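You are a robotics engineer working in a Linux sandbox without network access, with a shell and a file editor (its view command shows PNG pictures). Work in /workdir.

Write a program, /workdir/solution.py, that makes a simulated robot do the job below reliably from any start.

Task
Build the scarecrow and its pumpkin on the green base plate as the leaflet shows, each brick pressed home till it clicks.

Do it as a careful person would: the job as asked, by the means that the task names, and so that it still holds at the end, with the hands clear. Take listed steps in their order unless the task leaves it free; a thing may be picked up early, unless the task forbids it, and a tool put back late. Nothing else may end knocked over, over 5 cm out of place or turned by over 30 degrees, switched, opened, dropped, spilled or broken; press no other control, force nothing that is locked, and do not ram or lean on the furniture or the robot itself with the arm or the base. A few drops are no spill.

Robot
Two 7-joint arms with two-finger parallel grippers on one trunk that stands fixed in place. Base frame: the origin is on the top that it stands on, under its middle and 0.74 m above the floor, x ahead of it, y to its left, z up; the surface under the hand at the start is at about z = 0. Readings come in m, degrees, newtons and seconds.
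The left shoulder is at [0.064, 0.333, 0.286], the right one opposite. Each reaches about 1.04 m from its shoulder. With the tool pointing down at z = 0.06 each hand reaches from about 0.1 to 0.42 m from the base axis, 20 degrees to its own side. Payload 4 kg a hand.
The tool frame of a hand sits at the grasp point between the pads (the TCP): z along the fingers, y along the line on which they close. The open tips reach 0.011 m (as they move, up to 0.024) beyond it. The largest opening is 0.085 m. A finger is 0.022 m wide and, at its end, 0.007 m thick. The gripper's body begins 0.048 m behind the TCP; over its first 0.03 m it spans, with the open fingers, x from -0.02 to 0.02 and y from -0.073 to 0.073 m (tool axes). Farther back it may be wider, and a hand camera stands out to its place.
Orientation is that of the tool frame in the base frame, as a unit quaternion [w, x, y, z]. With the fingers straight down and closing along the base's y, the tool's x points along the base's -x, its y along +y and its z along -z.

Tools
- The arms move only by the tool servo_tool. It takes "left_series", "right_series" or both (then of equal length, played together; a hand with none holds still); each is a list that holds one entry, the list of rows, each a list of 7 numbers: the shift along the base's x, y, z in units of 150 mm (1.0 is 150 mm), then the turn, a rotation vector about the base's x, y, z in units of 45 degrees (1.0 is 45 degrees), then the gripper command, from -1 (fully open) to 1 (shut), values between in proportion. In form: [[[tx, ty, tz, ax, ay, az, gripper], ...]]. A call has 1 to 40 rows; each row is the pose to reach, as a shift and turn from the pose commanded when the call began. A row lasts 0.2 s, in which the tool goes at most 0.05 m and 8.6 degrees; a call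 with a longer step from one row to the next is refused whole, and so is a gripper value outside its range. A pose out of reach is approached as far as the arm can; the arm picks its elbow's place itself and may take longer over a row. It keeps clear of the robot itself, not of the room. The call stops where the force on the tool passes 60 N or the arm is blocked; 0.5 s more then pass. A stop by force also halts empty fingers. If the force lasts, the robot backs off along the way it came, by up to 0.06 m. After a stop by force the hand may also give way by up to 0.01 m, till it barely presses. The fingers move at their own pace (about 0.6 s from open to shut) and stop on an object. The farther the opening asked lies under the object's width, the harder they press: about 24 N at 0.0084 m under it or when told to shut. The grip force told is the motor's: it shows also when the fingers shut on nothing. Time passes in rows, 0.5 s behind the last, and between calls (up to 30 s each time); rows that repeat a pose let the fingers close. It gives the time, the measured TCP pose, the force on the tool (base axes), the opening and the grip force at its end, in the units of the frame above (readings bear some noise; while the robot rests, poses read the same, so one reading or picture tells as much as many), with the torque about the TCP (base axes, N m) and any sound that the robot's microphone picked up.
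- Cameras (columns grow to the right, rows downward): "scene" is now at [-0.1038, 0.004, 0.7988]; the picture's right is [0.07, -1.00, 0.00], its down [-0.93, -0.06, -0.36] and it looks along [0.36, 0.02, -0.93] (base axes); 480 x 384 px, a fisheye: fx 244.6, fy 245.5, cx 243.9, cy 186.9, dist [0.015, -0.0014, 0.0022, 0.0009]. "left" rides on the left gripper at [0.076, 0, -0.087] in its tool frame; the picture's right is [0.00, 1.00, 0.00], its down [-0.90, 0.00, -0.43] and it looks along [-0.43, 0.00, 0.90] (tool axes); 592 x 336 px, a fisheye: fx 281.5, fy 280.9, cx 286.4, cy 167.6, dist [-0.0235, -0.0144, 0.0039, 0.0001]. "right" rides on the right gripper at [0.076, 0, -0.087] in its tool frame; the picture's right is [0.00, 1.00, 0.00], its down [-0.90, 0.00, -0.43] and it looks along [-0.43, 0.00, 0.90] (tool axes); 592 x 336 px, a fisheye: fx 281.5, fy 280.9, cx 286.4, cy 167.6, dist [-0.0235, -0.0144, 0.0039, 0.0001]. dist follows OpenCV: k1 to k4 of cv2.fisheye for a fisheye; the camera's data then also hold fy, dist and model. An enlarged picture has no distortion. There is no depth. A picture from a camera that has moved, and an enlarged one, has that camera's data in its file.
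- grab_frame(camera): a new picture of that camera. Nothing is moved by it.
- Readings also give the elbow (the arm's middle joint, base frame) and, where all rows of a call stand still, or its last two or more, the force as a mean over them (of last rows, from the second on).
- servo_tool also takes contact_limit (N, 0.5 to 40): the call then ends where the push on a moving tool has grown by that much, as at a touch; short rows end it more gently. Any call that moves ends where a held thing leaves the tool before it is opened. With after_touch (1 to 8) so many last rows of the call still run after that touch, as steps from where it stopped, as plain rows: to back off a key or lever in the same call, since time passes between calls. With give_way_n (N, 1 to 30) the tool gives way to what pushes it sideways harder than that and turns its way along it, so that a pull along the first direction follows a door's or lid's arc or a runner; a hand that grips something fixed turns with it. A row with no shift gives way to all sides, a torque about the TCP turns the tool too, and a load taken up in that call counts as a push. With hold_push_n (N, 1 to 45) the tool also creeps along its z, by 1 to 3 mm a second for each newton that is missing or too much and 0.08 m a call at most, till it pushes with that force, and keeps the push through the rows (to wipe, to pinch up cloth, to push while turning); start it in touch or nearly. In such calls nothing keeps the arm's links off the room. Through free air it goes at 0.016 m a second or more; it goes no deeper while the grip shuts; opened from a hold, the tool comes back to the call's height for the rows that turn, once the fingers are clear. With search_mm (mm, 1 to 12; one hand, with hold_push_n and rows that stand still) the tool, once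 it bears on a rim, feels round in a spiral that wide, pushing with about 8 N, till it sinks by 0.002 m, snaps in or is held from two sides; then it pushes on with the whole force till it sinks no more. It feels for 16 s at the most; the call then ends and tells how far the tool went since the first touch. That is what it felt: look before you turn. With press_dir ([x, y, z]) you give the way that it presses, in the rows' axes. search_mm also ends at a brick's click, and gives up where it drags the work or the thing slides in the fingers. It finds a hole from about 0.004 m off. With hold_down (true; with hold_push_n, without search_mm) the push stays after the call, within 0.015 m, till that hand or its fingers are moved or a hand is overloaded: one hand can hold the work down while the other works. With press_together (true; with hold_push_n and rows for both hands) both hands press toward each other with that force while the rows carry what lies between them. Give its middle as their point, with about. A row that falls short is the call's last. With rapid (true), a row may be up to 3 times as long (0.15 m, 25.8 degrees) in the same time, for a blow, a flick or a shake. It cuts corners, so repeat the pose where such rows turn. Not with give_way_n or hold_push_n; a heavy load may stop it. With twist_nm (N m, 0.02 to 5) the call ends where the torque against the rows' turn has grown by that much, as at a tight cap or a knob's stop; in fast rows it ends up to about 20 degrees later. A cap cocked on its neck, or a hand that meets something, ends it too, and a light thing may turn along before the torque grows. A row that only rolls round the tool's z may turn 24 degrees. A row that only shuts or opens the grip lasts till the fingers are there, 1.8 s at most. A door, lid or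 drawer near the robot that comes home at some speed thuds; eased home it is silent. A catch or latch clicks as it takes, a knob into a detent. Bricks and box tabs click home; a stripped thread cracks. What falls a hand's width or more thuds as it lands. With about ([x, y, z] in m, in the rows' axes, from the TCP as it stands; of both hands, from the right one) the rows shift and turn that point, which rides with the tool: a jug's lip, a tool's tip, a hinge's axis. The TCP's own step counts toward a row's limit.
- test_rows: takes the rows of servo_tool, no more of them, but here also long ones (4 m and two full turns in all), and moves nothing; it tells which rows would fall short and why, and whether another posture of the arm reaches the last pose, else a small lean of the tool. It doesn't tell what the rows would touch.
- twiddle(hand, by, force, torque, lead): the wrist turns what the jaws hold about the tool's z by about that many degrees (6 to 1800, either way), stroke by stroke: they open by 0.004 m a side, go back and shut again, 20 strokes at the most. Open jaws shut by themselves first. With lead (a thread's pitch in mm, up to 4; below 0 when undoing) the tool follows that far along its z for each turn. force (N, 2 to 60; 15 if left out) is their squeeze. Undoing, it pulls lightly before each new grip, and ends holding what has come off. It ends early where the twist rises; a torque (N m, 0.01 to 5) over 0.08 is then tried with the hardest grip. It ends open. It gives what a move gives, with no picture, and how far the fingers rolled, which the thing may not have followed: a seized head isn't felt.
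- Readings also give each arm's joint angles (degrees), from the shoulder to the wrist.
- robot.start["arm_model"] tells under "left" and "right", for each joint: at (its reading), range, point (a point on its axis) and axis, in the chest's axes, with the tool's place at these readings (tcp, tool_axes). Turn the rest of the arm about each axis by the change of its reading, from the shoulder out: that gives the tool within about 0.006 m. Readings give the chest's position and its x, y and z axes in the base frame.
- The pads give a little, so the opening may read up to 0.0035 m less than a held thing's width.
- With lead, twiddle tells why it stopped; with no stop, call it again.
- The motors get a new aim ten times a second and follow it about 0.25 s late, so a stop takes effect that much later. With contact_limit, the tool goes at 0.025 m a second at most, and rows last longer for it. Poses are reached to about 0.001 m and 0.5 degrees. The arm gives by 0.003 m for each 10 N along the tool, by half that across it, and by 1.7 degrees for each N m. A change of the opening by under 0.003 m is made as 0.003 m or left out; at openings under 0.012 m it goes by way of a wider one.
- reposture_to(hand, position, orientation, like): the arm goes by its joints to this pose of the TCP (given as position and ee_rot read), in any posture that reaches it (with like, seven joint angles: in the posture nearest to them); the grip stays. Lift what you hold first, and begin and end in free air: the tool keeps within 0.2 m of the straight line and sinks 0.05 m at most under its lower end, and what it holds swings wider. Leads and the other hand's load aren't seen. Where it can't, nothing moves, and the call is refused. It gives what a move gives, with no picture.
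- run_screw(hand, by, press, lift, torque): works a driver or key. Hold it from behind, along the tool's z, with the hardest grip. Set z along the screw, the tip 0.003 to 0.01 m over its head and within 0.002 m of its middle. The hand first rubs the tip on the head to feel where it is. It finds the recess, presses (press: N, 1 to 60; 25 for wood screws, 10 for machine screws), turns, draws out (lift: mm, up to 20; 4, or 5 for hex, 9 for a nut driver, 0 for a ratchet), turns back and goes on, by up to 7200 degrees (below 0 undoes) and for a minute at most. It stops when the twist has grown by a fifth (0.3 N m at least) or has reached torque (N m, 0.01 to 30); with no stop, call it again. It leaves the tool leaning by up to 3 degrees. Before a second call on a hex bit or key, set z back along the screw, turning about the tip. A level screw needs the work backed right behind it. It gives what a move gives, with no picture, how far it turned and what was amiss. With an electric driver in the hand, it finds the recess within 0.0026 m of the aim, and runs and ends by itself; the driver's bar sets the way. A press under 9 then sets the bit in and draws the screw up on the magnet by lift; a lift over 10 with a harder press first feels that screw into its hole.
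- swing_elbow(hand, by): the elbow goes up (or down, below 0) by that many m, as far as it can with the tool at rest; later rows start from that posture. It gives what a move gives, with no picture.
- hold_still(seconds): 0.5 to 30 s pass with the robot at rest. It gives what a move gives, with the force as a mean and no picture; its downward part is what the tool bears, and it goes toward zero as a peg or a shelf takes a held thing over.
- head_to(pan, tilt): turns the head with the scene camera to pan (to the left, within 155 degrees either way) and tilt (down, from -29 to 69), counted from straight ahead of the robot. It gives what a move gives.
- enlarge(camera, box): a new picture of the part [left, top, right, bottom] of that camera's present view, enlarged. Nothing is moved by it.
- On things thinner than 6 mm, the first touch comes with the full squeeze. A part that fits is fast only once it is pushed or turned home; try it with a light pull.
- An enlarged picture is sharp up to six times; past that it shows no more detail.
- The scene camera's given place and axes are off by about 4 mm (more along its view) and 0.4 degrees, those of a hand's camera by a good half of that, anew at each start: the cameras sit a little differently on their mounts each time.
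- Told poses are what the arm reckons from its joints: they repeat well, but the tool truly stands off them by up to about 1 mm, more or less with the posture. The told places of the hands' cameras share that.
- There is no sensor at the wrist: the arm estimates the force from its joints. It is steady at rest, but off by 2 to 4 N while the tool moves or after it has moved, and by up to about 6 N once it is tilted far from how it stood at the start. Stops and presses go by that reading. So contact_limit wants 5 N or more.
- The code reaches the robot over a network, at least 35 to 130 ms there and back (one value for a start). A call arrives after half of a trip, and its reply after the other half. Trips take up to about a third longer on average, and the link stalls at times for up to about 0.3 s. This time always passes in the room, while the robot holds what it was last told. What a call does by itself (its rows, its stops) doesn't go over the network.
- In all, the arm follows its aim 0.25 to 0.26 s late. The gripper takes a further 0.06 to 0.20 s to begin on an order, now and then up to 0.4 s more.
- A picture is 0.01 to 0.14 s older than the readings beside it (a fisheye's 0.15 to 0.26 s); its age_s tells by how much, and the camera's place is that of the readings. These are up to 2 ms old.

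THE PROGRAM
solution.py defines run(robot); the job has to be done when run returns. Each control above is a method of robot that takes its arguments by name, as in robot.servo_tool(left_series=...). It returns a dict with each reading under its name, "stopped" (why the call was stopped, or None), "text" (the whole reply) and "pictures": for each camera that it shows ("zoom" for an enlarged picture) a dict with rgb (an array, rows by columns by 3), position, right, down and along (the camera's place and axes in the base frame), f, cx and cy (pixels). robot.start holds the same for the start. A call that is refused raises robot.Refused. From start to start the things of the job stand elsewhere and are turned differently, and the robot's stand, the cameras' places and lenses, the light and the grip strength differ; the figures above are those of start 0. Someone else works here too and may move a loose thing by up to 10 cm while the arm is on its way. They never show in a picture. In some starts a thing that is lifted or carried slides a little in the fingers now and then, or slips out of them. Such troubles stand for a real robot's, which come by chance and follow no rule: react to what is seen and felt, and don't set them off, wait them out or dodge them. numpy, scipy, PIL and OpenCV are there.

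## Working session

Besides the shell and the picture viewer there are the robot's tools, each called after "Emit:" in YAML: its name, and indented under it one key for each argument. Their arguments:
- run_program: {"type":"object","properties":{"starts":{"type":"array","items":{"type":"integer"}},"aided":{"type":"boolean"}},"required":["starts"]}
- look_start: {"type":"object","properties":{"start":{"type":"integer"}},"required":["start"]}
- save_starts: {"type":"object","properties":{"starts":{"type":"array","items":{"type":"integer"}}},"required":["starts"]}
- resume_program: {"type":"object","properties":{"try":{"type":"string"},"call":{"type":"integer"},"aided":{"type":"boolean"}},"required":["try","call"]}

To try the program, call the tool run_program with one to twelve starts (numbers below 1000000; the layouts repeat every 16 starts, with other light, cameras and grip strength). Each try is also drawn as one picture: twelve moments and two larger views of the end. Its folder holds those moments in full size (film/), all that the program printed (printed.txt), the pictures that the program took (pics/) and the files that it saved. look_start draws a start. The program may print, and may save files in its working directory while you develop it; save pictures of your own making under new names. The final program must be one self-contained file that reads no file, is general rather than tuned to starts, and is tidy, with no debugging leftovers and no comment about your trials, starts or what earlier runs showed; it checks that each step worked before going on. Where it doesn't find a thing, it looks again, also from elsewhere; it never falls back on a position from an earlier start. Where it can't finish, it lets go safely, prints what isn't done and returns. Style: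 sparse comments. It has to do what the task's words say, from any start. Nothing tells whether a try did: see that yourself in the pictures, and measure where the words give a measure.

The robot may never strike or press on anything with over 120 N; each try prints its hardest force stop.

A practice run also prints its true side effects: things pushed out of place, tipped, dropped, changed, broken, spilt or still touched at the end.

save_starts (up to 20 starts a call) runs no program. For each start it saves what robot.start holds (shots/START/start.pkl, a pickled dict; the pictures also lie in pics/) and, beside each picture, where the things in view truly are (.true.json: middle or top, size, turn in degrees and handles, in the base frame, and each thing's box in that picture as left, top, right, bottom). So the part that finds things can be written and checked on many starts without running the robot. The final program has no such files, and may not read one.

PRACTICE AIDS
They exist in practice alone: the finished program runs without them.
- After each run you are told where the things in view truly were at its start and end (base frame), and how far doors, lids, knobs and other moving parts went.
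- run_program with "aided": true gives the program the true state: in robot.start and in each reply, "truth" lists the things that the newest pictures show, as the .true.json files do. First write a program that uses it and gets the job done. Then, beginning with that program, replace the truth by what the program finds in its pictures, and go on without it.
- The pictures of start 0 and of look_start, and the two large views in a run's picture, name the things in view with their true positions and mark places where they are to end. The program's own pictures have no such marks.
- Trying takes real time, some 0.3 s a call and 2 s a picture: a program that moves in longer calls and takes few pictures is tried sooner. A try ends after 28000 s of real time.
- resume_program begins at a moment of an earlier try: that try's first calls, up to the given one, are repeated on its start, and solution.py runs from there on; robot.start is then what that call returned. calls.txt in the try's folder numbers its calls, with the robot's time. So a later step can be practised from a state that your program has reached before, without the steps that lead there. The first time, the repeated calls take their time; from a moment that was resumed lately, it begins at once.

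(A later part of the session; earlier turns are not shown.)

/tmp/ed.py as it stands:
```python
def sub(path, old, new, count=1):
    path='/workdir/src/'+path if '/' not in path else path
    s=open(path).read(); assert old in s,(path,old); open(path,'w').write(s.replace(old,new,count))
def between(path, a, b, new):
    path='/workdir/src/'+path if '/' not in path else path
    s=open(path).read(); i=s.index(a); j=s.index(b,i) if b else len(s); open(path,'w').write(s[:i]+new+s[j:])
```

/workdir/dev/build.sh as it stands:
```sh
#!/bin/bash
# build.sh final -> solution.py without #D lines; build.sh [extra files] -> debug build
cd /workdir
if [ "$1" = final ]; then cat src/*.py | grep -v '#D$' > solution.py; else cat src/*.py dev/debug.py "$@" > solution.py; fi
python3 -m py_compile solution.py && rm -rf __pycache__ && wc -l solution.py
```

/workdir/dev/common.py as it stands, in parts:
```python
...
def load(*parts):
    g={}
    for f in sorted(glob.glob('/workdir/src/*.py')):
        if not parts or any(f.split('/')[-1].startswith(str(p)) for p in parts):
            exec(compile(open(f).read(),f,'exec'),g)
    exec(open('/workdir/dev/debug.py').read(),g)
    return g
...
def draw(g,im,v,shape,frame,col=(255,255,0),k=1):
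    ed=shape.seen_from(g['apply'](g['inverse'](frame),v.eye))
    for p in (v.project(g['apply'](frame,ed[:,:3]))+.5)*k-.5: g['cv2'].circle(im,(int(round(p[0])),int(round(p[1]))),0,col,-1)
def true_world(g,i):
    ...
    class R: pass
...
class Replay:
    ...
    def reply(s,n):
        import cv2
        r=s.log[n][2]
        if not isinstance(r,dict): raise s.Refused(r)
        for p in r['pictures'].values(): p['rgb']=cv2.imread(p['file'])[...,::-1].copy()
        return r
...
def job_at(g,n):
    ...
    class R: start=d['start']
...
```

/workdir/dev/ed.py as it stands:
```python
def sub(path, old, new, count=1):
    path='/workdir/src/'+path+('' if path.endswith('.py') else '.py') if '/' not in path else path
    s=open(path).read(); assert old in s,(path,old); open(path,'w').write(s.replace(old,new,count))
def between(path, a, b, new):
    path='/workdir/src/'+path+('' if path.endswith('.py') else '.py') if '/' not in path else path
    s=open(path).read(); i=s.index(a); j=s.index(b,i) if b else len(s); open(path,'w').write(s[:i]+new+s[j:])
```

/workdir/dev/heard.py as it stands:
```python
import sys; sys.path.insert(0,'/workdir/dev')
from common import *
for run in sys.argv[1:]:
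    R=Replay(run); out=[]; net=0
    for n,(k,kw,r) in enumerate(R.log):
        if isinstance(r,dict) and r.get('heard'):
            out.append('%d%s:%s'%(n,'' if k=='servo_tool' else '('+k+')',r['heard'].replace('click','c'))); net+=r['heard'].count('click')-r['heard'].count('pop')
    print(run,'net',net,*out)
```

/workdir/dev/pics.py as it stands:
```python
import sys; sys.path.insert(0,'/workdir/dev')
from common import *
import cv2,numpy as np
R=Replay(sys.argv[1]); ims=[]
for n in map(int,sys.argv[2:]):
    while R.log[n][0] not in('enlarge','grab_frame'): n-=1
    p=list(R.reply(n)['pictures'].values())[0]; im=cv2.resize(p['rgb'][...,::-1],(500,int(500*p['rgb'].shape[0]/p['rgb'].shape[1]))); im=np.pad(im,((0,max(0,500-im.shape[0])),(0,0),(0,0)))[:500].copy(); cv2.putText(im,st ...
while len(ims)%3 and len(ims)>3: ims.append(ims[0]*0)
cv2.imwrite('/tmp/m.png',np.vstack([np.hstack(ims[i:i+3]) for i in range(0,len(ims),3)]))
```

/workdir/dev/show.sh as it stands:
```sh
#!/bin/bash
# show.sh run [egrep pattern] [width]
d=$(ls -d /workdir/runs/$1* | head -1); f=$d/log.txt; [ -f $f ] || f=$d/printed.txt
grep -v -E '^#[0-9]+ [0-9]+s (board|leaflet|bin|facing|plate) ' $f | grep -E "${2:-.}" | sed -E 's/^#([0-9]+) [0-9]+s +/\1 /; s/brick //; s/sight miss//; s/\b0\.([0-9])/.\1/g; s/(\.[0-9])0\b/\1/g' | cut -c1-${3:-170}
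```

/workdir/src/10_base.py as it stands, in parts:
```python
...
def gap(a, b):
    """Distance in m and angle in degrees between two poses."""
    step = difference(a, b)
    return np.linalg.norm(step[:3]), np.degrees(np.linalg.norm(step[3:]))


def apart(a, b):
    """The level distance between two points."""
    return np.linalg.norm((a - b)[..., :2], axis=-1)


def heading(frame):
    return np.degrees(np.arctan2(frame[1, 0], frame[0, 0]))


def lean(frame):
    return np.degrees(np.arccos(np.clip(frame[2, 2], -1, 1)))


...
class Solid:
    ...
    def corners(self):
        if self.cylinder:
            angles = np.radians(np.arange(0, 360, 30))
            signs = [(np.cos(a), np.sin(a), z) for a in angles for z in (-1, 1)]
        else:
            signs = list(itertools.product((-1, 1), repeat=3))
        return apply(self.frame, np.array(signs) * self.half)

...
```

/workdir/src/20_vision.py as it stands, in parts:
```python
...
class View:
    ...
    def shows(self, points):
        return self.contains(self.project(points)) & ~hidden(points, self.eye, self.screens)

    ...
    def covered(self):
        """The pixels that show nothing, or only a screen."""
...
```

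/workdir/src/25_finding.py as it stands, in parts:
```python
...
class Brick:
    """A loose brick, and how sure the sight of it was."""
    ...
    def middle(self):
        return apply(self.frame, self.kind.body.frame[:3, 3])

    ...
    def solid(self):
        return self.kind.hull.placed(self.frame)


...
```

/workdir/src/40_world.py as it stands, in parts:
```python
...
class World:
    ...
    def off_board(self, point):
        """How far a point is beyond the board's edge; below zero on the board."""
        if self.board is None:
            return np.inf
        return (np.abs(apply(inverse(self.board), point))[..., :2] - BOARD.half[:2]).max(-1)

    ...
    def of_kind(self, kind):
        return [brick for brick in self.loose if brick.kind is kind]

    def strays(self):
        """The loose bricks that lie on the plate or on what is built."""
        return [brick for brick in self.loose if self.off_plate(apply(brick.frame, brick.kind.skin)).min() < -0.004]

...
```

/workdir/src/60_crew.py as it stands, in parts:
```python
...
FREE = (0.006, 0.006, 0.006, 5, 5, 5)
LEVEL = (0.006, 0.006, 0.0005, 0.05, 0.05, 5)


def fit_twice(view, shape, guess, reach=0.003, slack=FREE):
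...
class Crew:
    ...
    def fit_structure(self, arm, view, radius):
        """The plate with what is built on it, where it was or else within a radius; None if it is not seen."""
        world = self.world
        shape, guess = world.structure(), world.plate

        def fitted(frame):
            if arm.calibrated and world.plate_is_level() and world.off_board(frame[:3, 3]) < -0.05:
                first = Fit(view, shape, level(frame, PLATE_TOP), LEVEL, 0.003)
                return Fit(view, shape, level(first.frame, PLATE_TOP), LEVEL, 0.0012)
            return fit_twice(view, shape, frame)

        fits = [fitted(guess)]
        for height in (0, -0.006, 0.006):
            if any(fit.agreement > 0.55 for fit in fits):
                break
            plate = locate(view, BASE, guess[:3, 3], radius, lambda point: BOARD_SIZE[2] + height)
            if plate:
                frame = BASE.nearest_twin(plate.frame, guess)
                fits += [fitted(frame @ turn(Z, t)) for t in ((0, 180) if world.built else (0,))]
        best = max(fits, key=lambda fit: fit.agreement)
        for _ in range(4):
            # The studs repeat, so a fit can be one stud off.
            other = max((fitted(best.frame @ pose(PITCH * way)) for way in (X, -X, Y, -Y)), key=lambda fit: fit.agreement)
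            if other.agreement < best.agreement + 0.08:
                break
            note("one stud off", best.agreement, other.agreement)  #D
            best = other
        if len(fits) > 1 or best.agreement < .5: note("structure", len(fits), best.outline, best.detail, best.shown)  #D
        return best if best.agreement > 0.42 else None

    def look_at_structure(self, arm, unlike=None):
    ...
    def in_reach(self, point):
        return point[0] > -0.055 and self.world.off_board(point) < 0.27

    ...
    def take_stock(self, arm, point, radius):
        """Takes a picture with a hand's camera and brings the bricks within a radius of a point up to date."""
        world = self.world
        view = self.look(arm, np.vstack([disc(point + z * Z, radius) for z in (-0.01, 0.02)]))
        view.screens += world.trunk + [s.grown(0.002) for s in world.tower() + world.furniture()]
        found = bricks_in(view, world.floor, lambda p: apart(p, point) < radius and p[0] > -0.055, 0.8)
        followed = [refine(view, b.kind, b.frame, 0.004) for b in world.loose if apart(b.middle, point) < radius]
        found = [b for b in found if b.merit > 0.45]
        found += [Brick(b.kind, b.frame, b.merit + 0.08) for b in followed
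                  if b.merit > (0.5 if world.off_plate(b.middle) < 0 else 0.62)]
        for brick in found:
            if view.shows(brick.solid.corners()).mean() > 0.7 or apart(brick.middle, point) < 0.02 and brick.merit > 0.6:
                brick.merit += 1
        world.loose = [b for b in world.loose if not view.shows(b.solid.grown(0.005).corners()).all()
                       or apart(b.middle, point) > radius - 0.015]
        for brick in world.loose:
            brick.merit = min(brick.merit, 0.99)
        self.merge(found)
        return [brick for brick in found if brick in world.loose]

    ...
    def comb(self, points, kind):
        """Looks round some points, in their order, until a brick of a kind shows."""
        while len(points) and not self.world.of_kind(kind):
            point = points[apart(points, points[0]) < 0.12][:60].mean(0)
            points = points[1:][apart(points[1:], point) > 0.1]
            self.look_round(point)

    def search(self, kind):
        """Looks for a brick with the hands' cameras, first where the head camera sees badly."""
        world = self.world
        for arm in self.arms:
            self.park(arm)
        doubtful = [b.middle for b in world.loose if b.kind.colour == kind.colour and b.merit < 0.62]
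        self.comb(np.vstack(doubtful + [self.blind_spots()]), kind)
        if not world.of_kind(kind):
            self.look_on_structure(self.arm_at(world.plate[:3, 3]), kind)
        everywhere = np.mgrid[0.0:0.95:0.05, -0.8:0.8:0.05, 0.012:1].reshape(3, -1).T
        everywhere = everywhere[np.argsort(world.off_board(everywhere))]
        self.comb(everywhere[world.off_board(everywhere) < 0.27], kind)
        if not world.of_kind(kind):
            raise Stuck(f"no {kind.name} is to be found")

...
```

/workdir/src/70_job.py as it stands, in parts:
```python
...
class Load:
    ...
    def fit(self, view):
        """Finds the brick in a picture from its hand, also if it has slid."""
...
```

View /tmp/m.png

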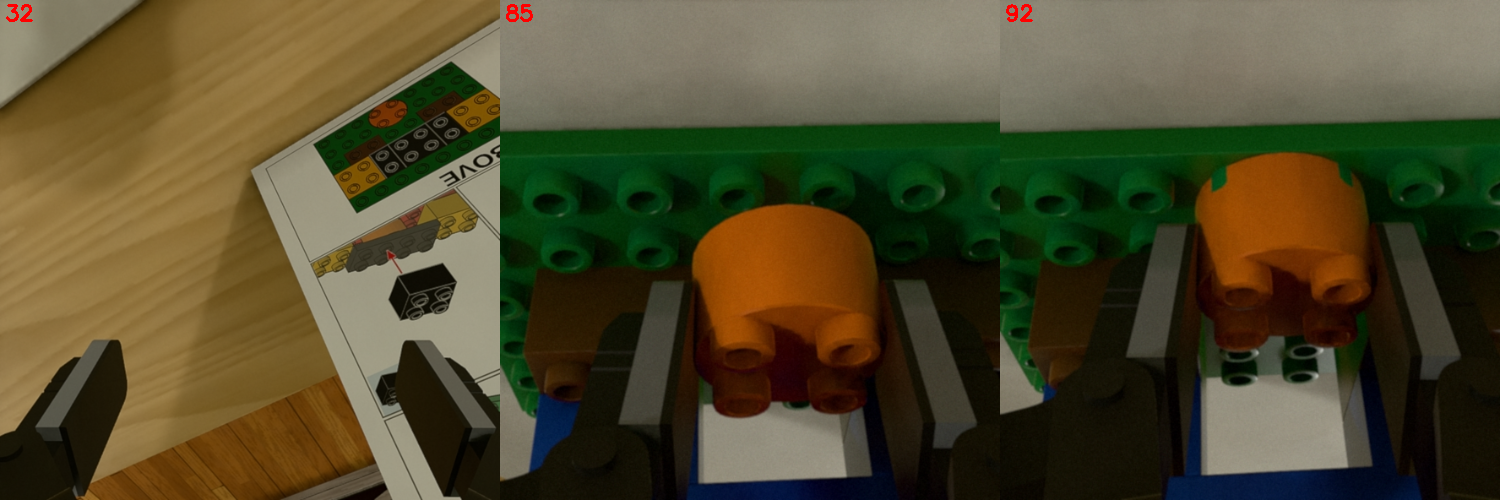

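```bash
cd /workdir && export OMP_NUM_THREADS=1 OPENBLAS_NUM_THREADS=1 && cat > /tmp/t4.py <<'EOF'
import sys; sys.path.insert(0,'/workdir/dev')
from common import *
g=load(); globals().update(g); J=job_at(g,598); R=Replay('045_start125'); w=J.world
n=32; R.n=n-1
arm=[a for a in J.arms if a.name==R.log[n][1]['camera']][0]; arm.lens.robot=R; arm.reply=R.reply(n-1)
p=np.array([.675,.27,.012]); import types
old=J.look; V=[]
J.look=lambda a,pts:(V.append(old(a,pts)),V[-1])[1]
found=J.take_stock(arm,p,.15); v=V[0]; im=v.rgb[...,::-1].copy(); im[v.covered()]//=2
for b in found: print(b.kind.name,b.middle,lean(b.frame),b.merit); draw(g,im,v,b.kind.shape,b.frame)
print(w.leaflet[:3,3],heading(w.leaflet))
cv2.imwrite('/tmp/m.png',im)
EOF
python3 /tmp/t4.py; grep -h ' search ' runs/0[234]*/log.txt | grep -v '\[\]' | cut -c1-150 | head -40
```

```text
brown 2x3 brick [0.66952489 0.41086092 0.01641431] 86.0886914643248 1.5144502339787764
yellow 2x2 brick [0.71115224 0.3843276  0.01945813] 51.02255656877034 1.4728561136995453
[0.41922128 0.26758931 0.        ] 0.3
#102 171s search [239 -510 12] ['brown 2x3 brick', 'black 2x2 brick', 'black 2x4 plate']
#59 120s search [240 -508 12] ['brown 2x3 brick', 'black 2x2 brick', 'black 2x4 plate']
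#73 146s search [375 -200 12] ['red 2x4 brick', 'yellow 2x2 brick']
#79 157s search [184 -450 12] ['brown 2x3 brick']
#348 508s search [281 -27 15] ['yellow 2x2 brick', 'orange round brick']
#34 80s search [238 -510 12] ['brown 2x3 brick', 'brown 2x3 brick', 'black 2x2 brick', 'black 2x4 plate']
#33 86s search [239 -504 12] ['brown 2x3 brick', 'black 2x2 brick']
#106 221s search [155 -400 12] ['brown 2x3 brick', 'black 2x2 brick']
#126 251s search [114 -465 15] ['brown 2x3 brick', 'black 2x2 brick']
#62 132s search [345 -319 12] ['red 2x4 brick', 'yellow 2x2 brick']
#68 142s search [237 -514 12] ['black 2x2 brick', 'black 2x4 plate']
#74 153s search [144 -405 12] ['brown 2x3 brick']
#124 261s search [382 -88 15] ['brown 2x3 brick', 'blue 2x6 brick', 'red 2x8 brick']
#538 840s search [240 -430 15] ['black 2x2 brick']
#62 122s search [238 -513 12] ['brown 2x3 brick', 'black 2x4 plate', 'black 2x2 brick']
#62 123s search [237 -527 12] ['brown 2x3 brick', 'black 2x4 plate', 'black 2x2 brick']
#100 194s search [223 -513 12] ['brown 2x3 brick', 'black 2x4 plate', 'black 2x2 brick']
#234 980s search [343 -101 15] ['blue 2x6 brick', 'yellow 2x2 brick']
#311 1099s search [373 -217 12] ['yellow 2x2 brick']
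#317 1109s search [192 -443 12] ['black 2x2 brick', 'black 2x4 plate']
#323 1123s search [106 -563 12] ['black 2x2 brick']
#341 1158s search [76 21 12] ['orange round brick', 'yellow 2x2 brick']
#372 1228s search [300 100 12] ['orange round brick']
#378 1242s search [300 -30 12] ['orange round brick', 'yellow 2x2 brick']
#387 1266s search [283 -317 12] ['black 2x4 plate']
#393 1278s search [414 -400 12] ['black 2x4 plate']
#399 1288s search [195 -155 12] ['red 2x8 brick']
#63 127s search [238 -513 12] ['brown 2x3 brick', 'black 2x2 brick', 'black 2x4 plate']
#264 435s search [376 -264 12] ['yellow 2x2 brick']
#270 448s search [239 -513 12] ['black 2x4 plate', 'black 2x2 brick']
#282 466s search [132 -619 12] ['black 2x2 brick']
#300 501s search [76 -21 12] ['orange round brick', 'yellow 2x2 brick']
#318 542s search [350 0.00 12] ['red 2x8 brick']
#34 80s search [223 -513 12] ['brown 2x3 brick', 'black 2x2 brick']
#74 152s search [150 -419 12] ['brown 2x3 brick', 'black 2x2 brick']
#523 811s search [224 496 12] ['orange round brick']
#97 180s search [239 -511 12] ['brown 2x3 brick', 'black 2x2 brick', 'black 2x4 plate', 'black 2x2 brick']
#70 126s search [239 -511 12] ['brown 2x3 brick', 'red 2x4 brick']
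#458 662s search [225 497 12] ['orange round brick']
#62 125s search [239 -513 12] ['brown 2x3 brick', 'red 2x4 brick']
```

View /tmp/m.png

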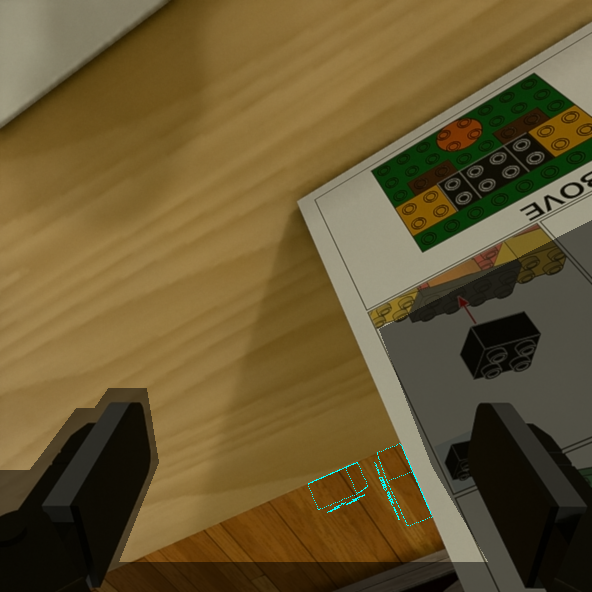

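```bash
cd /workdir && export OMP_NUM_THREADS=1 OPENBLAS_NUM_THREADS=1 && cat > /tmp/e2.py <<'EOF'
import sys; sys.path.insert(0,'/workdir/dev')
from ed import *
sub('60_crew','''        best = max(fits, key=lambda fit: fit.agreement)
        for _ in range(4):
''','''        best = max(fits, key=lambda fit: fit.agreement + CLEARLY * (fit is fits[0]))
        for _ in range(4):
''')
sub('60_crew','''other.agreement < best.agreement + 0.08:''','''other.agreement < best.agreement + CLEARLY:''')
sub('60_crew','''        return best if best.agreement > 0.42 else None
''','''        unmoved = gap(best.frame, guess)[0] < 0.0015 and best.outline > 0.6
        return best if best.agreement > 0.42 or unmoved else None
''')
sub('60_crew','''LEVEL = (0.006, 0.006, 0.0005, 0.05, 0.05, 5)
''','''LEVEL = (0.006, 0.006, 0.0005, 0.05, 0.05, 5)
CLEARLY = 0.08  # by how much a new fit has to beat an old one
''')
sub('60_crew','''Brick(b.kind, b.frame, b.merit + 0.08)''','''Brick(b.kind, b.frame, b.merit + CLEARLY)''')
sub('60_crew','''lambda p: apart(p, point) < radius and p[0] > -0.055, 0.8)''','''lambda p: apart(p, point) < radius and self.in_reach(p), 0.8)''')
sub('60_crew','''            if view.shows(brick.solid.corners()).mean() > 0.7 or apart(brick.middle, point) < 0.02 and brick.merit > 0.6:
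                brick.merit += 1
''','''            if brick.merit > 0.57 and (view.shows(brick.solid.corners()).mean() > 0.7 or apart(brick.middle, point) < 0.02):
                brick.merit += 1
''')
sub('60_crew','''        while len(points) and not self.world.of_kind(kind):''','''        while len(points) and not self.world.surely_has(kind):''')
sub('60_crew','''        if not world.of_kind(kind):
            self.look_on_structure''','''        if not world.surely_has(kind):
            self.look_on_structure''')
sub('40_world','''    def strays(self):''','''    def surely_has(self, kind):
        return any(brick.merit > 0.55 for brick in self.of_kind(kind))

    def strays(self):''')
EOF
python3 /tmp/e2.py; grep -n "in_reach" src/*.py; python3 - <<'EOF'
import sys; sys.path.insert(0,'/workdir/dev')
from common import *
g=load(); import numpy as np
for i in range(16):
    w,a=g and true_world(g,i)
    print(i,'max off board %.3f'%max(w.off_board(b.middle) for b in w.loose),'min x %.3f'%min(b.middle[0] for b in w.loose),len(w.loose))
EOF
```

```text
src/60_crew.py:192:                               lambda p: apart(centre, p) < apart(centres, p).min() + 0.02 and self.in_reach(p), 0.6)
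src/60_crew.py:199:    def in_reach(self, point):
src/60_crew.py:245:                if self.in_reach(point) and tile.contains(tile.project(disc(point, 0.04))).all():
src/60_crew.py:283:        found = bricks_in(view, world.floor, lambda p: apart(p, point) < radius and self.in_reach(p), 0.8)
0 max off board 0.165 min x 0.055 13
1 max off board 0.094 min x 0.126 13
2 max off board 0.089 min x 0.131 13
3 max off board 0.126 min x 0.094 13
4 max off board 0.177 min x 0.043 13
5 max off board 0.133 min x 0.087 13
6 max off board 0.139 min x 0.081 13
7 max off board 0.128 min x 0.092 13
8 max off board 0.153 min x 0.073 13
9 max off board 0.128 min x 0.092 13
10 max off board 0.146 min x 0.074 13
11 max off board 0.111 min x 0.109 13
12 max off board 0.116 min x 0.104 13
13 max off board 0.126 min x 0.120 13
14 max off board 0.096 min x 0.124 13
15 max off board 0.093 min x 0.127 13
```

```bash
cd /workdir && sed -i 's/self.world.off_board(point) < 0.27$/self.world.off_board(point) < 0.29/' src/60_crew.py && sed -n 199,201p src/60_crew.py && dev/build.sh
```

```text
    def in_reach(self, point):
        return point[0] > -0.055 and self.world.off_board(point) < 0.29

2432 solution.py
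```

Emit:
run_program:
  starts: [133,135,139,140,141,144]

```text
start 133: the program ran to its end; ended at 666 s after 410 calls; force stops 0; side effects: none; picture: runs/046_start133/film.png
truly, at the start (base frame, m): green base plate middle [0.333, -0.207, 0.014], turned 120.0 degrees; brown two-by-three brick middle [0.211, -0.529, 0.019], turned -164.0 degrees; brown two-by-three brick middle [0.087, -0.426, 0.012], turned -38.0 degrees; blue two-by-two brick middle [0.44, 0.0, 0.018], turned -37.0 degrees; blue two-by-two brick middle [0.292, 0.083, 0.021], turned -85.0 degrees; blue two-by-six brick middle [0.385, 0.106, 0.019], turned -14.0 degrees; red two-by-four brick middle [0.311, -0.381, 0.021], turned 87.0 degrees; red two-by-eight brick middle [0.31, -0.048, 0.021], turned 90.0 degrees; yellow two-by-two brick middle [0.465, -0.286, 0.012], turned -16.0 degrees; yellow two-by-two brick middle [0.218, 0.129, 0.012], turned -94.0 degrees; orange round brick middle [0.231, 0.077, 0.021], turned -15.0 degrees; black two-by-four building plate middle [0.365, -0.465, 0.014], turned -79.0 degrees; black two-by-two brick middle [0.213, -0.444, 0.019], turned 58.0 degrees; orange round brick middle [0.133, -0.037, 0.012], turned -43.0 degrees; scarecrow leaflet middle [0.619, -0.189, 0.133], turned -92.0 degrees; orange t-shirt middle [0.317, -0.742, 0.033], its own corners (two of the hem, then the upper outer ends) [[0.262, -0.773, 0.006], [0.273, -0.707, 0.006], [0.298, -0.658, 0.008], [0.344, -0.766, 0.005]], the middle of its top edge [0.317, -0.68, 0.031], 21% lying open
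truly, at the end (base frame, m): green base plate middle [0.33, -0.207, 0.014], turned 120.0 degrees; brown two-by-three brick middle [0.34, -0.239, 0.027], turned -150.0 degrees; brown two-by-three brick middle [0.307, -0.183, 0.027], turned 30.0 degrees; blue two-by-two brick middle [0.3, -0.187, 0.046], turned -60.0 degrees; blue two-by-two brick middle [0.333, -0.243, 0.046], turned -60.0 degrees; blue two-by-six brick middle [0.317, -0.215, 0.066], turned -60.0 degrees; red two-by-four brick middle [0.317, -0.215, 0.085], turned 120.0 degrees; red two-by-eight brick middle [0.317, -0.215, 0.104], turned 120.0 degrees; yellow two-by-two brick middle [0.292, -0.173, 0.123], turned -60.0 degrees; yellow two-by-two brick middle [0.341, -0.256, 0.123], turned -60.0 degrees; orange round brick middle [0.358, -0.191, 0.027], turned -60.0 degrees; black two-by-four building plate middle [0.316, -0.215, 0.136], turned -60.0 degrees; black two-by-two brick middle [0.316, -0.215, 0.149], turned 30.0 degrees; orange round brick middle [0.317, -0.215, 0.123], turned -60.0 degrees

start 135: the program ran to its end; ended at 823 s after 502 calls; force stops 0; side effects: none; picture: runs/046_start135/film.png
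truly, at the start (base frame, m): green base plate middle [0.354, -0.147, 0.014], turned 83.0 degrees; brown two-by-three brick middle [0.116, -0.443, 0.012], turned 102.0 degrees; brown two-by-three brick middle [0.156, -0.294, 0.012], turned -163.0 degrees; blue two-by-two brick middle [0.374, 0.011, 0.021], turned 64.0 degrees; blue two-by-two brick middle [0.46, 0.04, 0.012], turned -2.0 degrees; blue two-by-six brick middle [0.383, 0.226, 0.018], turned 87.0 degrees; red two-by-four brick middle [0.313, -0.331, 0.021], turned -94.0 degrees; red two-by-eight brick middle [0.31, 0.052, 0.021], turned 90.0 degrees; yellow two-by-two brick middle [0.448, -0.07, 0.017], turned -140.0 degrees; yellow two-by-two brick middle [0.092, 0.167, 0.012], turned 131.0 degrees; orange round brick middle [0.126, 0.031, 0.012], turned -13.0 degrees; black two-by-four building plate middle [0.391, -0.375, 0.014], turned -91.0 degrees; black two-by-two brick middle [0.26, -0.311, 0.021], turned -159.0 degrees; orange round brick middle [0.206, 0.052, 0.016], turned -86.0 degrees; brick play board middle [0.325, -0.13, 0.005], turned -90.0 degrees; scarecrow leaflet middle [0.603, -0.088, 0.133], turned -92.0 degrees
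truly, at the end (base frame, m): green base plate middle [0.354, -0.145, 0.014], turned 83.0 degrees; brown two-by-three brick middle [0.35, -0.113, 0.027], turned 172.0 degrees; brown two-by-three brick middle [0.342, -0.176, 0.027], turned 173.0 degrees; blue two-by-two brick middle [0.342, -0.112, 0.046], turned 83.0 degrees; blue two-by-two brick middle [0.334, -0.175, 0.046], turned -8.0 degrees; blue two-by-six brick middle [0.338, -0.143, 0.066], turned 82.0 degrees; red two-by-four brick middle [0.338, -0.143, 0.085], turned -98.0 degrees; red two-by-eight brick middle [0.338, -0.143, 0.104], turned 82.0 degrees; yellow two-by-two brick middle [0.345, -0.096, 0.123], turned -97.0 degrees; yellow two-by-two brick middle [0.332, -0.191, 0.123], turned 173.0 degrees; orange round brick middle [0.338, -0.143, 0.123], turned -7.0 degrees; black two-by-four building plate middle [0.338, -0.143, 0.136], turned -97.0 degrees; black two-by-two brick middle [0.338, -0.143, 0.149], turned 173.0 degrees; orange round brick middle [0.386, -0.149, 0.027], turned -97.0 degrees

start 139: the program ran to its end; ended at 824 s after 497 calls; force stops 0; side effects: none; picture: runs/046_start139/film.png
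truly, at the start (base frame, m): green base plate middle [0.314, -0.255, 0.014], turned -48.0 degrees; brown two-by-three brick middle [0.114, -0.406, 0.012], turned 177.0 degrees; brown two-by-three brick middle [0.262, -0.448, 0.021], turned 180.0 degrees; blue two-by-two brick middle [0.31, 0.073, 0.021], turned -32.0 degrees; blue two-by-two brick middle [0.411, 0.13, 0.012], turned 3.0 degrees; blue two-by-six brick middle [0.411, 0.027, 0.021], turned -107.0 degrees; red two-by-four brick middle [0.412, -0.439, 0.021], turned 115.0 degrees; red two-by-eight brick middle [0.31, -0.048, 0.021], turned 90.0 degrees; yellow two-by-two brick middle [0.46, -0.245, 0.012], turned -123.0 degrees; yellow two-by-two brick middle [0.165, 0.036, 0.012], turned -86.0 degrees; orange round brick middle [0.226, -0.032, 0.021], turned 24.0 degrees; black two-by-four building plate middle [0.314, -0.529, 0.014], turned -62.0 degrees; black two-by-two brick middle [0.186, -0.571, 0.012], turned 136.0 degrees; orange round brick middle [0.109, -0.048, 0.012], turned 144.0 degrees; scarecrow leaflet middle [0.612, -0.199, 0.133], turned -91.0 degrees; orange t-shirt middle [0.317, -0.742, 0.033], its own corners (two of the hem, then the upper outer ends) [[0.262, -0.773, 0.006], [0.273, -0.707, 0.006], [0.298, -0.658, 0.008], [0.345, -0.766, 0.005]], the middle of its top edge [0.317, -0.68, 0.031], 21% lying open
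truly, at the end (base frame, m): green base plate middle [0.312, -0.254, 0.014], turned -46.0 degrees; brown two-by-three brick middle [0.284, -0.237, 0.027], turned -136.0 degrees; brown two-by-three brick middle [0.328, -0.283, 0.027], turned -136.0 degrees; blue two-by-two brick middle [0.322, -0.289, 0.046], turned -46.0 degrees; blue two-by-two brick middle [0.278, -0.242, 0.046], turned 44.0 degrees; blue two-by-six brick middle [0.3, -0.265, 0.066], turned -46.0 degrees; red two-by-four brick middle [0.3, -0.265, 0.085], turned 134.0 degrees; red two-by-eight brick middle [0.3, -0.265, 0.104], turned 134.0 degrees; yellow two-by-two brick middle [0.333, -0.3, 0.123], turned -136.0 degrees; yellow two-by-two brick middle [0.267, -0.231, 0.123], turned -46.0 degrees; orange round brick middle [0.3, -0.265, 0.123], turned 44.0 degrees; black two-by-four building plate middle [0.3, -0.265, 0.136], turned -46.0 degrees; black two-by-two brick middle [0.3, -0.265, 0.149], turned 134.0 degrees; orange round brick middle [0.335, -0.232, 0.027], turned -136.0 degrees

start 140: the program ran to its end; ended at 894 s after 554 calls; force stops 0; side effects: none; picture: runs/046_start140/film.png
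truly, at the start (base frame, m): green base plate middle [0.327, -0.212, 0.014], turned 104.0 degrees; brown two-by-three brick middle [0.104, -0.445, 0.012], turned 96.0 degrees; brown two-by-three brick middle [0.262, -0.413, 0.021], turned -82.0 degrees; blue two-by-two brick middle [0.387, -0.026, 0.021], turned -175.0 degrees; blue two-by-two brick middle [0.462, 0.074, 0.012], turned -7.0 degrees; blue two-by-six brick middle [0.358, 0.063, 0.021], turned 1.0 degrees; red two-by-four brick middle [0.391, -0.408, 0.021], turned 68.0 degrees; red two-by-eight brick middle [0.31, -0.048, 0.021], turned 90.0 degrees; yellow two-by-two brick middle [0.447, -0.215, 0.017], turned -134.0 degrees; yellow two-by-two brick middle [0.19, 0.053, 0.012], turned -170.0 degrees; orange round brick middle [0.192, -0.073, 0.012], turned 120.0 degrees; black two-by-four building plate middle [0.339, -0.559, 0.014], turned 26.0 degrees; black two-by-two brick middle [0.188, -0.415, 0.012], turned 59.0 degrees; orange round brick middle [0.262, 0.115, 0.016], turned 160.0 degrees; scarecrow leaflet middle [0.617, -0.233, 0.133], turned -88.0 degrees; orange t-shirt middle [0.317, -0.742, 0.033], its own corners (two of the hem, then the upper outer ends) [[0.262, -0.773, 0.006], [0.273, -0.707, 0.006], [0.298, -0.658, 0.008], [0.344, -0.766, 0.005]], the middle of its top edge [0.317, -0.68, 0.031], 21% lying open
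truly, at the end (base frame, m): green base plate middle [0.327, -0.213, 0.014], turned 104.0 degrees; brown two-by-three brick middle [0.312, -0.183, 0.027], turned -166.0 degrees; brown two-by-three brick middle [0.327, -0.246, 0.027], turned 14.0 degrees; blue two-by-two brick middle [0.304, -0.185, 0.046], turned -166.0 degrees; blue two-by-two brick middle [0.32, -0.248, 0.046], turned 14.0 degrees; blue two-by-six brick middle [0.312, -0.216, 0.066], turned -76.0 degrees; red two-by-four brick middle [0.312, -0.216, 0.085], turned 104.0 degrees; red two-by-eight brick middle [0.312, -0.216, 0.104], turned 104.0 degrees; yellow two-by-two brick middle [0.3, -0.17, 0.123], turned -166.0 degrees; yellow two-by-two brick middle [0.324, -0.263, 0.123], turned -166.0 degrees; orange round brick middle [0.359, -0.205, 0.027], turned 105.0 degrees; black two-by-four building plate middle [0.312, -0.216, 0.136], turned 104.0 degrees; black two-by-two brick middle [0.312, -0.216, 0.149], turned 104.0 degrees; orange round brick middle [0.312, -0.216, 0.123], turned 104.0 degrees
#109 187s !! the fingers missed the blue 2x2 brick
#210 334s !! the plate is not where it was
#217 342s !! the plate is not where it was
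#224 351s !! the plate is not where it was
#415 632s !! the black 2x4 plate cannot be taken

start 141: the program ran to its end; ended at 844 s after 511 calls; force stops 0; side effects: none; picture: runs/046_start141/film.png
truly, at the start (base frame, m): green base plate middle [0.475, -0.003, 0.014], turned -121.0 degrees; brown two-by-three brick middle [0.625, -0.218, 0.012], turned -174.0 degrees; brown two-by-three brick middle [0.699, -0.22, 0.012], turned -42.0 degrees; blue two-by-two brick middle [0.27, 0.04, 0.021], turned 52.0 degrees; blue two-by-two brick middle [0.247, 0.11, 0.012], turned 39.0 degrees; blue two-by-six brick middle [0.121, -0.02, 0.017], turned -51.0 degrees; red two-by-four brick middle [0.675, -0.078, 0.021], turned 11.0 degrees; red two-by-eight brick middle [0.298, -0.04, 0.021], turned -180.0 degrees; yellow two-by-two brick middle [0.599, -0.05, 0.021], turned -133.0 degrees; yellow two-by-two brick middle [0.185, -0.256, 0.012], turned -48.0 degrees; orange round brick middle [0.12, -0.133, 0.012], turned -128.0 degrees; black two-by-four building plate middle [0.718, 0.077, 0.014], turned 179.0 degrees; black two-by-two brick middle [0.83, -0.119, 0.012], turned -114.0 degrees; orange round brick middle [0.218, -0.19, 0.012], turned -157.0 degrees; scarecrow leaflet middle [0.426, 0.289, 0.133], turned 1.0 degrees; brick play board middle [0.48, -0.025, 0.005], turned 0.0 degrees
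truly, at the end (base frame, m): green base plate middle [0.475, -0.002, 0.014], turned -121.0 degrees; brown two-by-three brick middle [0.466, -0.033, 0.027], turned 149.0 degrees; brown two-by-three brick middle [0.498, 0.022, 0.027], turned -31.0 degrees; blue two-by-two brick middle [0.505, 0.018, 0.046], turned 59.0 degrees; blue two-by-two brick middle [0.473, -0.037, 0.046], turned 59.0 degrees; blue two-by-six brick middle [0.489, -0.01, 0.066], turned -121.0 degrees; red two-by-four brick middle [0.489, -0.01, 0.085], turned 59.0 degrees; red two-by-eight brick middle [0.489, -0.01, 0.104], turned -121.0 degrees; yellow two-by-two brick middle [0.513, 0.032, 0.123], turned -121.0 degrees; yellow two-by-two brick middle [0.464, -0.051, 0.123], turned -31.0 degrees; black two-by-four building plate middle [0.488, -0.009, 0.136], turned -121.0 degrees; black two-by-two brick middle [0.488, -0.009, 0.149], turned -121.0 degrees; orange round brick middle [0.448, 0.015, 0.027], turned -120.0 degrees
#447 737s !! the right arm stopped: stopped in row 12 (right hand): the held thing left the tool; the commande

start 144: the program ran to its end; ended at 747 s after 481 calls; force stops 0; side effects: none; picture: runs/046_start144/film.png
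truly, at the start (base frame, m): green base plate middle [0.351, -0.178, 0.014], turned -174.0 degrees; brown two-by-three brick middle [0.233, -0.381, 0.021], turned 104.0 degrees; brown two-by-three brick middle [0.226, -0.291, 0.021], turned -56.0 degrees; blue two-by-two brick middle [0.396, 0.022, 0.021], turned -100.0 degrees; blue two-by-two brick middle [0.384, 0.23, 0.012], turned -83.0 degrees; blue two-by-six brick middle [0.445, 0.142, 0.019], turned -166.0 degrees; red two-by-four brick middle [0.383, -0.345, 0.021], turned -71.0 degrees; red two-by-eight brick middle [0.31, 0.052, 0.021], turned 90.0 degrees; yellow two-by-two brick middle [0.391, -0.082, 0.021], turned -18.0 degrees; yellow two-by-two brick middle [0.055, 0.152, 0.012], turned -172.0 degrees; orange round brick middle [0.168, 0.063, 0.012], turned -134.0 degrees; black two-by-four building plate middle [0.328, -0.451, 0.014], turned -5.0 degrees; black two-by-two brick middle [0.233, -0.484, 0.012], turned 165.0 degrees; orange round brick middle [0.104, 0.071, 0.012], turned 96.0 degrees; orange t-shirt middle [0.317, -0.642, 0.033], its own corners (two of the hem, then the upper outer ends) [[0.262, -0.673, 0.006], [0.273, -0.607, 0.006], [0.298, -0.558, 0.008], [0.344, -0.666, 0.005]], the middle of its top edge [0.317, -0.58, 0.031], 21% lying open; small laundry bin middle [0.305, -0.635, 0.038], turned -90.0 degrees
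truly, at the end (base frame, m): green base plate middle [0.351, -0.177, 0.014], turned -174.0 degrees; brown two-by-three brick middle [0.32, -0.188, 0.027], turned 96.0 degrees; brown two-by-three brick middle [0.384, -0.181, 0.027], turned -84.0 degrees; blue two-by-two brick middle [0.321, -0.196, 0.046], turned -84.0 degrees; blue two-by-two brick middle [0.385, -0.189, 0.046], turned -84.0 degrees; blue two-by-six brick middle [0.353, -0.193, 0.066], turned -174.0 degrees; red two-by-four brick middle [0.353, -0.193, 0.085], turned 6.0 degrees; red two-by-eight brick middle [0.353, -0.193, 0.104], turned 6.0 degrees; yellow two-by-two brick middle [0.305, -0.198, 0.123], turned 6.0 degrees; yellow two-by-two brick middle [0.401, -0.187, 0.123], turned -174.0 degrees; orange round brick middle [0.348, -0.145, 0.027], turned 6.0 degrees; black two-by-four building plate middle [0.353, -0.192, 0.136], turned 6.0 degrees; black two-by-two brick middle [0.353, -0.192, 0.149], turned -174.0 degrees; orange round brick middle [0.353, -0.192, 0.123], turned 96.0 degrees
```

```bash
cd /workdir && export OMP_NUM_THREADS=1 OPENBLAS_NUM_THREADS=1 && python3 dev/heard.py 046_start133 046_start135 046_start139 046_start140 046_start141 046_start144 | cut -c1-200; dev/show.sh 046_start140 '.' 200 | awk '$1>=95 && $1<=125 || $1>=190 && $1<=260 || $1>=405 && $1<=480'
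```

```text
046_start133 net 13 57:c 95:c 120:c 145:c 187:c 211:c 238:c 264:c 289:c 314:c 339:c 379:c 403:c
046_start135 net 13 54:c 105:c 132:c 157:c 206:c 251:c 294:c 324:c 385:c 408:c 433:c 467:c 495:c
046_start139 net 13 51:c 132:c 164:c 191:c 245:c 285:c 325:c 347:c 372:c 397:c 428:c 457:c 490:c
046_start140 net 13 52:c 92:c 129:c 152:c 195:c 286:c 331:c 355:c 379:c 411:c 491:c 520:c 547:c
046_start141 net 13 55:c 85:c 111:c 137:c 200:c 250:c 296:c 322:c 377:c 403:c 429:c 447:thud 476:c 504:c
046_start144 net 13 53:c 84:c 114:c 144:c 193:c 246:c 272:c 299:c 325:c 350:c 395:c 447:c 474:c
96 plan right blue 2x2 [388 -27 19] -> left leg cost .19 tilt .0 w 47
102 seen [-.73 .82 -.26] z 8.7 lean .09 merit 2.02
102 plan right blue 2x2 [387 -26 18] -> left leg cost .21 tilt .09 w 47
109 !! the fingers missed the blue 2x2 brick
109 plan right blue 2x2 [463 74 7.92] -> left leg cost .22 tilt .42 w 47
115 seen [-.49 .07 1.33] z -.47 lean .32 merit 1.94
115 plan right blue 2x2 [462 74 9.25] -> left leg cost .24 tilt .32 w 47
123  [.4 -.1 46 -.4 -.0 .1] slid [.6 .4] n1 sup [.85 .72] plate [.6 .1] [.72 .84]
125  [.9 -.5 13 -.2 1.0 .1] slid [1.2 .6] n1 sup [.91 .63] plate [.7 .0] [.77 .8]
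195 press .0:0 2.0:-0 4.1:-1 4.5:4 4.5:7 4.6:13 4.9:16 5.4:22 | side [.1 .7] moved [.0 .7] CLICK
195 felt -.14
196 plan right red 2x4 [309 -16 18] -> chest cost .04 tilt .38 w 47
202 seen [.31 .27 .95] z 8.97 lean .26 merit 1.84
202 plan right red 2x4 [309 -15 19] -> chest cost .04 tilt .26 w 47
210 structure 7 .23 .51 .55
210 !! the plate is not where it was
214 green [326 -211 12] .57
217 structure 7 .25 .52 .54
217 !! the plate is not where it was
221 green [326 -210 13] .57
224 structure 7 .21 .51 .55
224 !! the plate is not where it was
228 green [327 -211 10] .58
231 held slid [.4 .2] n1 sup [.49 .81]
250 green [327 -211 10] .56
250 8 black 2x2 188,-415 1 .99; red 2x8 328,-52 0 .8; orange round 190,-71 0 .76; black 2x4 plate 338,-555 3 .72; yellow 2x2 446,-214 14 .69; orange round 260,111 23 .67; yellow 2x2 191,52 0 .64; red 
250 plan right red 2x4 [388 -404 19] -> chest cost .51 tilt .0 w 47
254 seen [2.22 -3.34 -.09] z 8.85 lean .1 merit 1.98
254 plan right red 2x4 [391 -407 19] -> chest cost .12 tilt .1 w 47
405  [.3 .2 12 .1 .2 -.2] slid [.1 .0] n1 sup [.64 .76] plate [.6 .1] [.85 .79]
407 dab [1.45 .33 2.96] 4.2
411 press .0:4 .2:8 1.6:10 3.2:10 3.3:16 | side [.1 -1.8] moved [-.2 .1] CLICK
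412  [-.2 .0 .1 .0 .4 -.2] slid [.2 .7] n1 sup [.54 .81] plate [1.4 .1] [.79 .76]
415 !! the black 2x4 plate cannot be taken
430 green [324 -208 20] .41
430 3 black 2x2 188,-415 1 .99; orange round 193,-71 0 .76; black 2x4 plate 336,-553 4 .7
430 plan right black 2x4 plate [337 -553 12] -> [325 -18 15] cost 4.2 tilt 16.74 w 54
434 seen [1.86 -4.67 .58] z 8.41 lean 1.84 merit 1.92
434 plan right black 2x4 plate [339 -558 12] -> [325 -18 15] cost 3.28 tilt 1.84 w 70
440 seen [1.13 -.71 .05] z 8.75 lean .51 merit 1.99
440 plan right black 2x4 plate [340 -559 12] -> [325 -18 15] cost 2.7 tilt 12.32 w 79
448 held slid [.3 6.0] n1 sup [.79 .76]
450 > F [-.5 .4 2.5] z 30.9 w 63.6 ["stopped in row 6 (right hand): the force on the tool changed by as much as was asked; the commanded pose now lies on the row's line, as far along as t"]
453 plan left black 2x4 plate [325 -18 13] -> brim cost .58 tilt .0 w 47
466 calibration left [-1.34 .14 -1.91] [-.16 .13 .09] worst 1.62 .79 .77 [188 174 139]
466 plan left black 2x4 plate [325 -18 13] -> brim cost .18 tilt .0 w 47
472 seen [-1.84 -.71 -.95] z 9.03 lean .0 merit 2.0
472 plan left black 2x4 plate [323 -19 12] -> brim cost .19 tilt .0 w 47
480  [-1.6 -1.7 45 -.7 .2 -.1] slid [1.2 .4] n1 sup [.9 .68] plate [.3 .1] [.7 .69]
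```

```bash
cd /workdir && python3 dev/pics.py 046_start140 102 109 208 210 212 217
```

```text
(no output)
```

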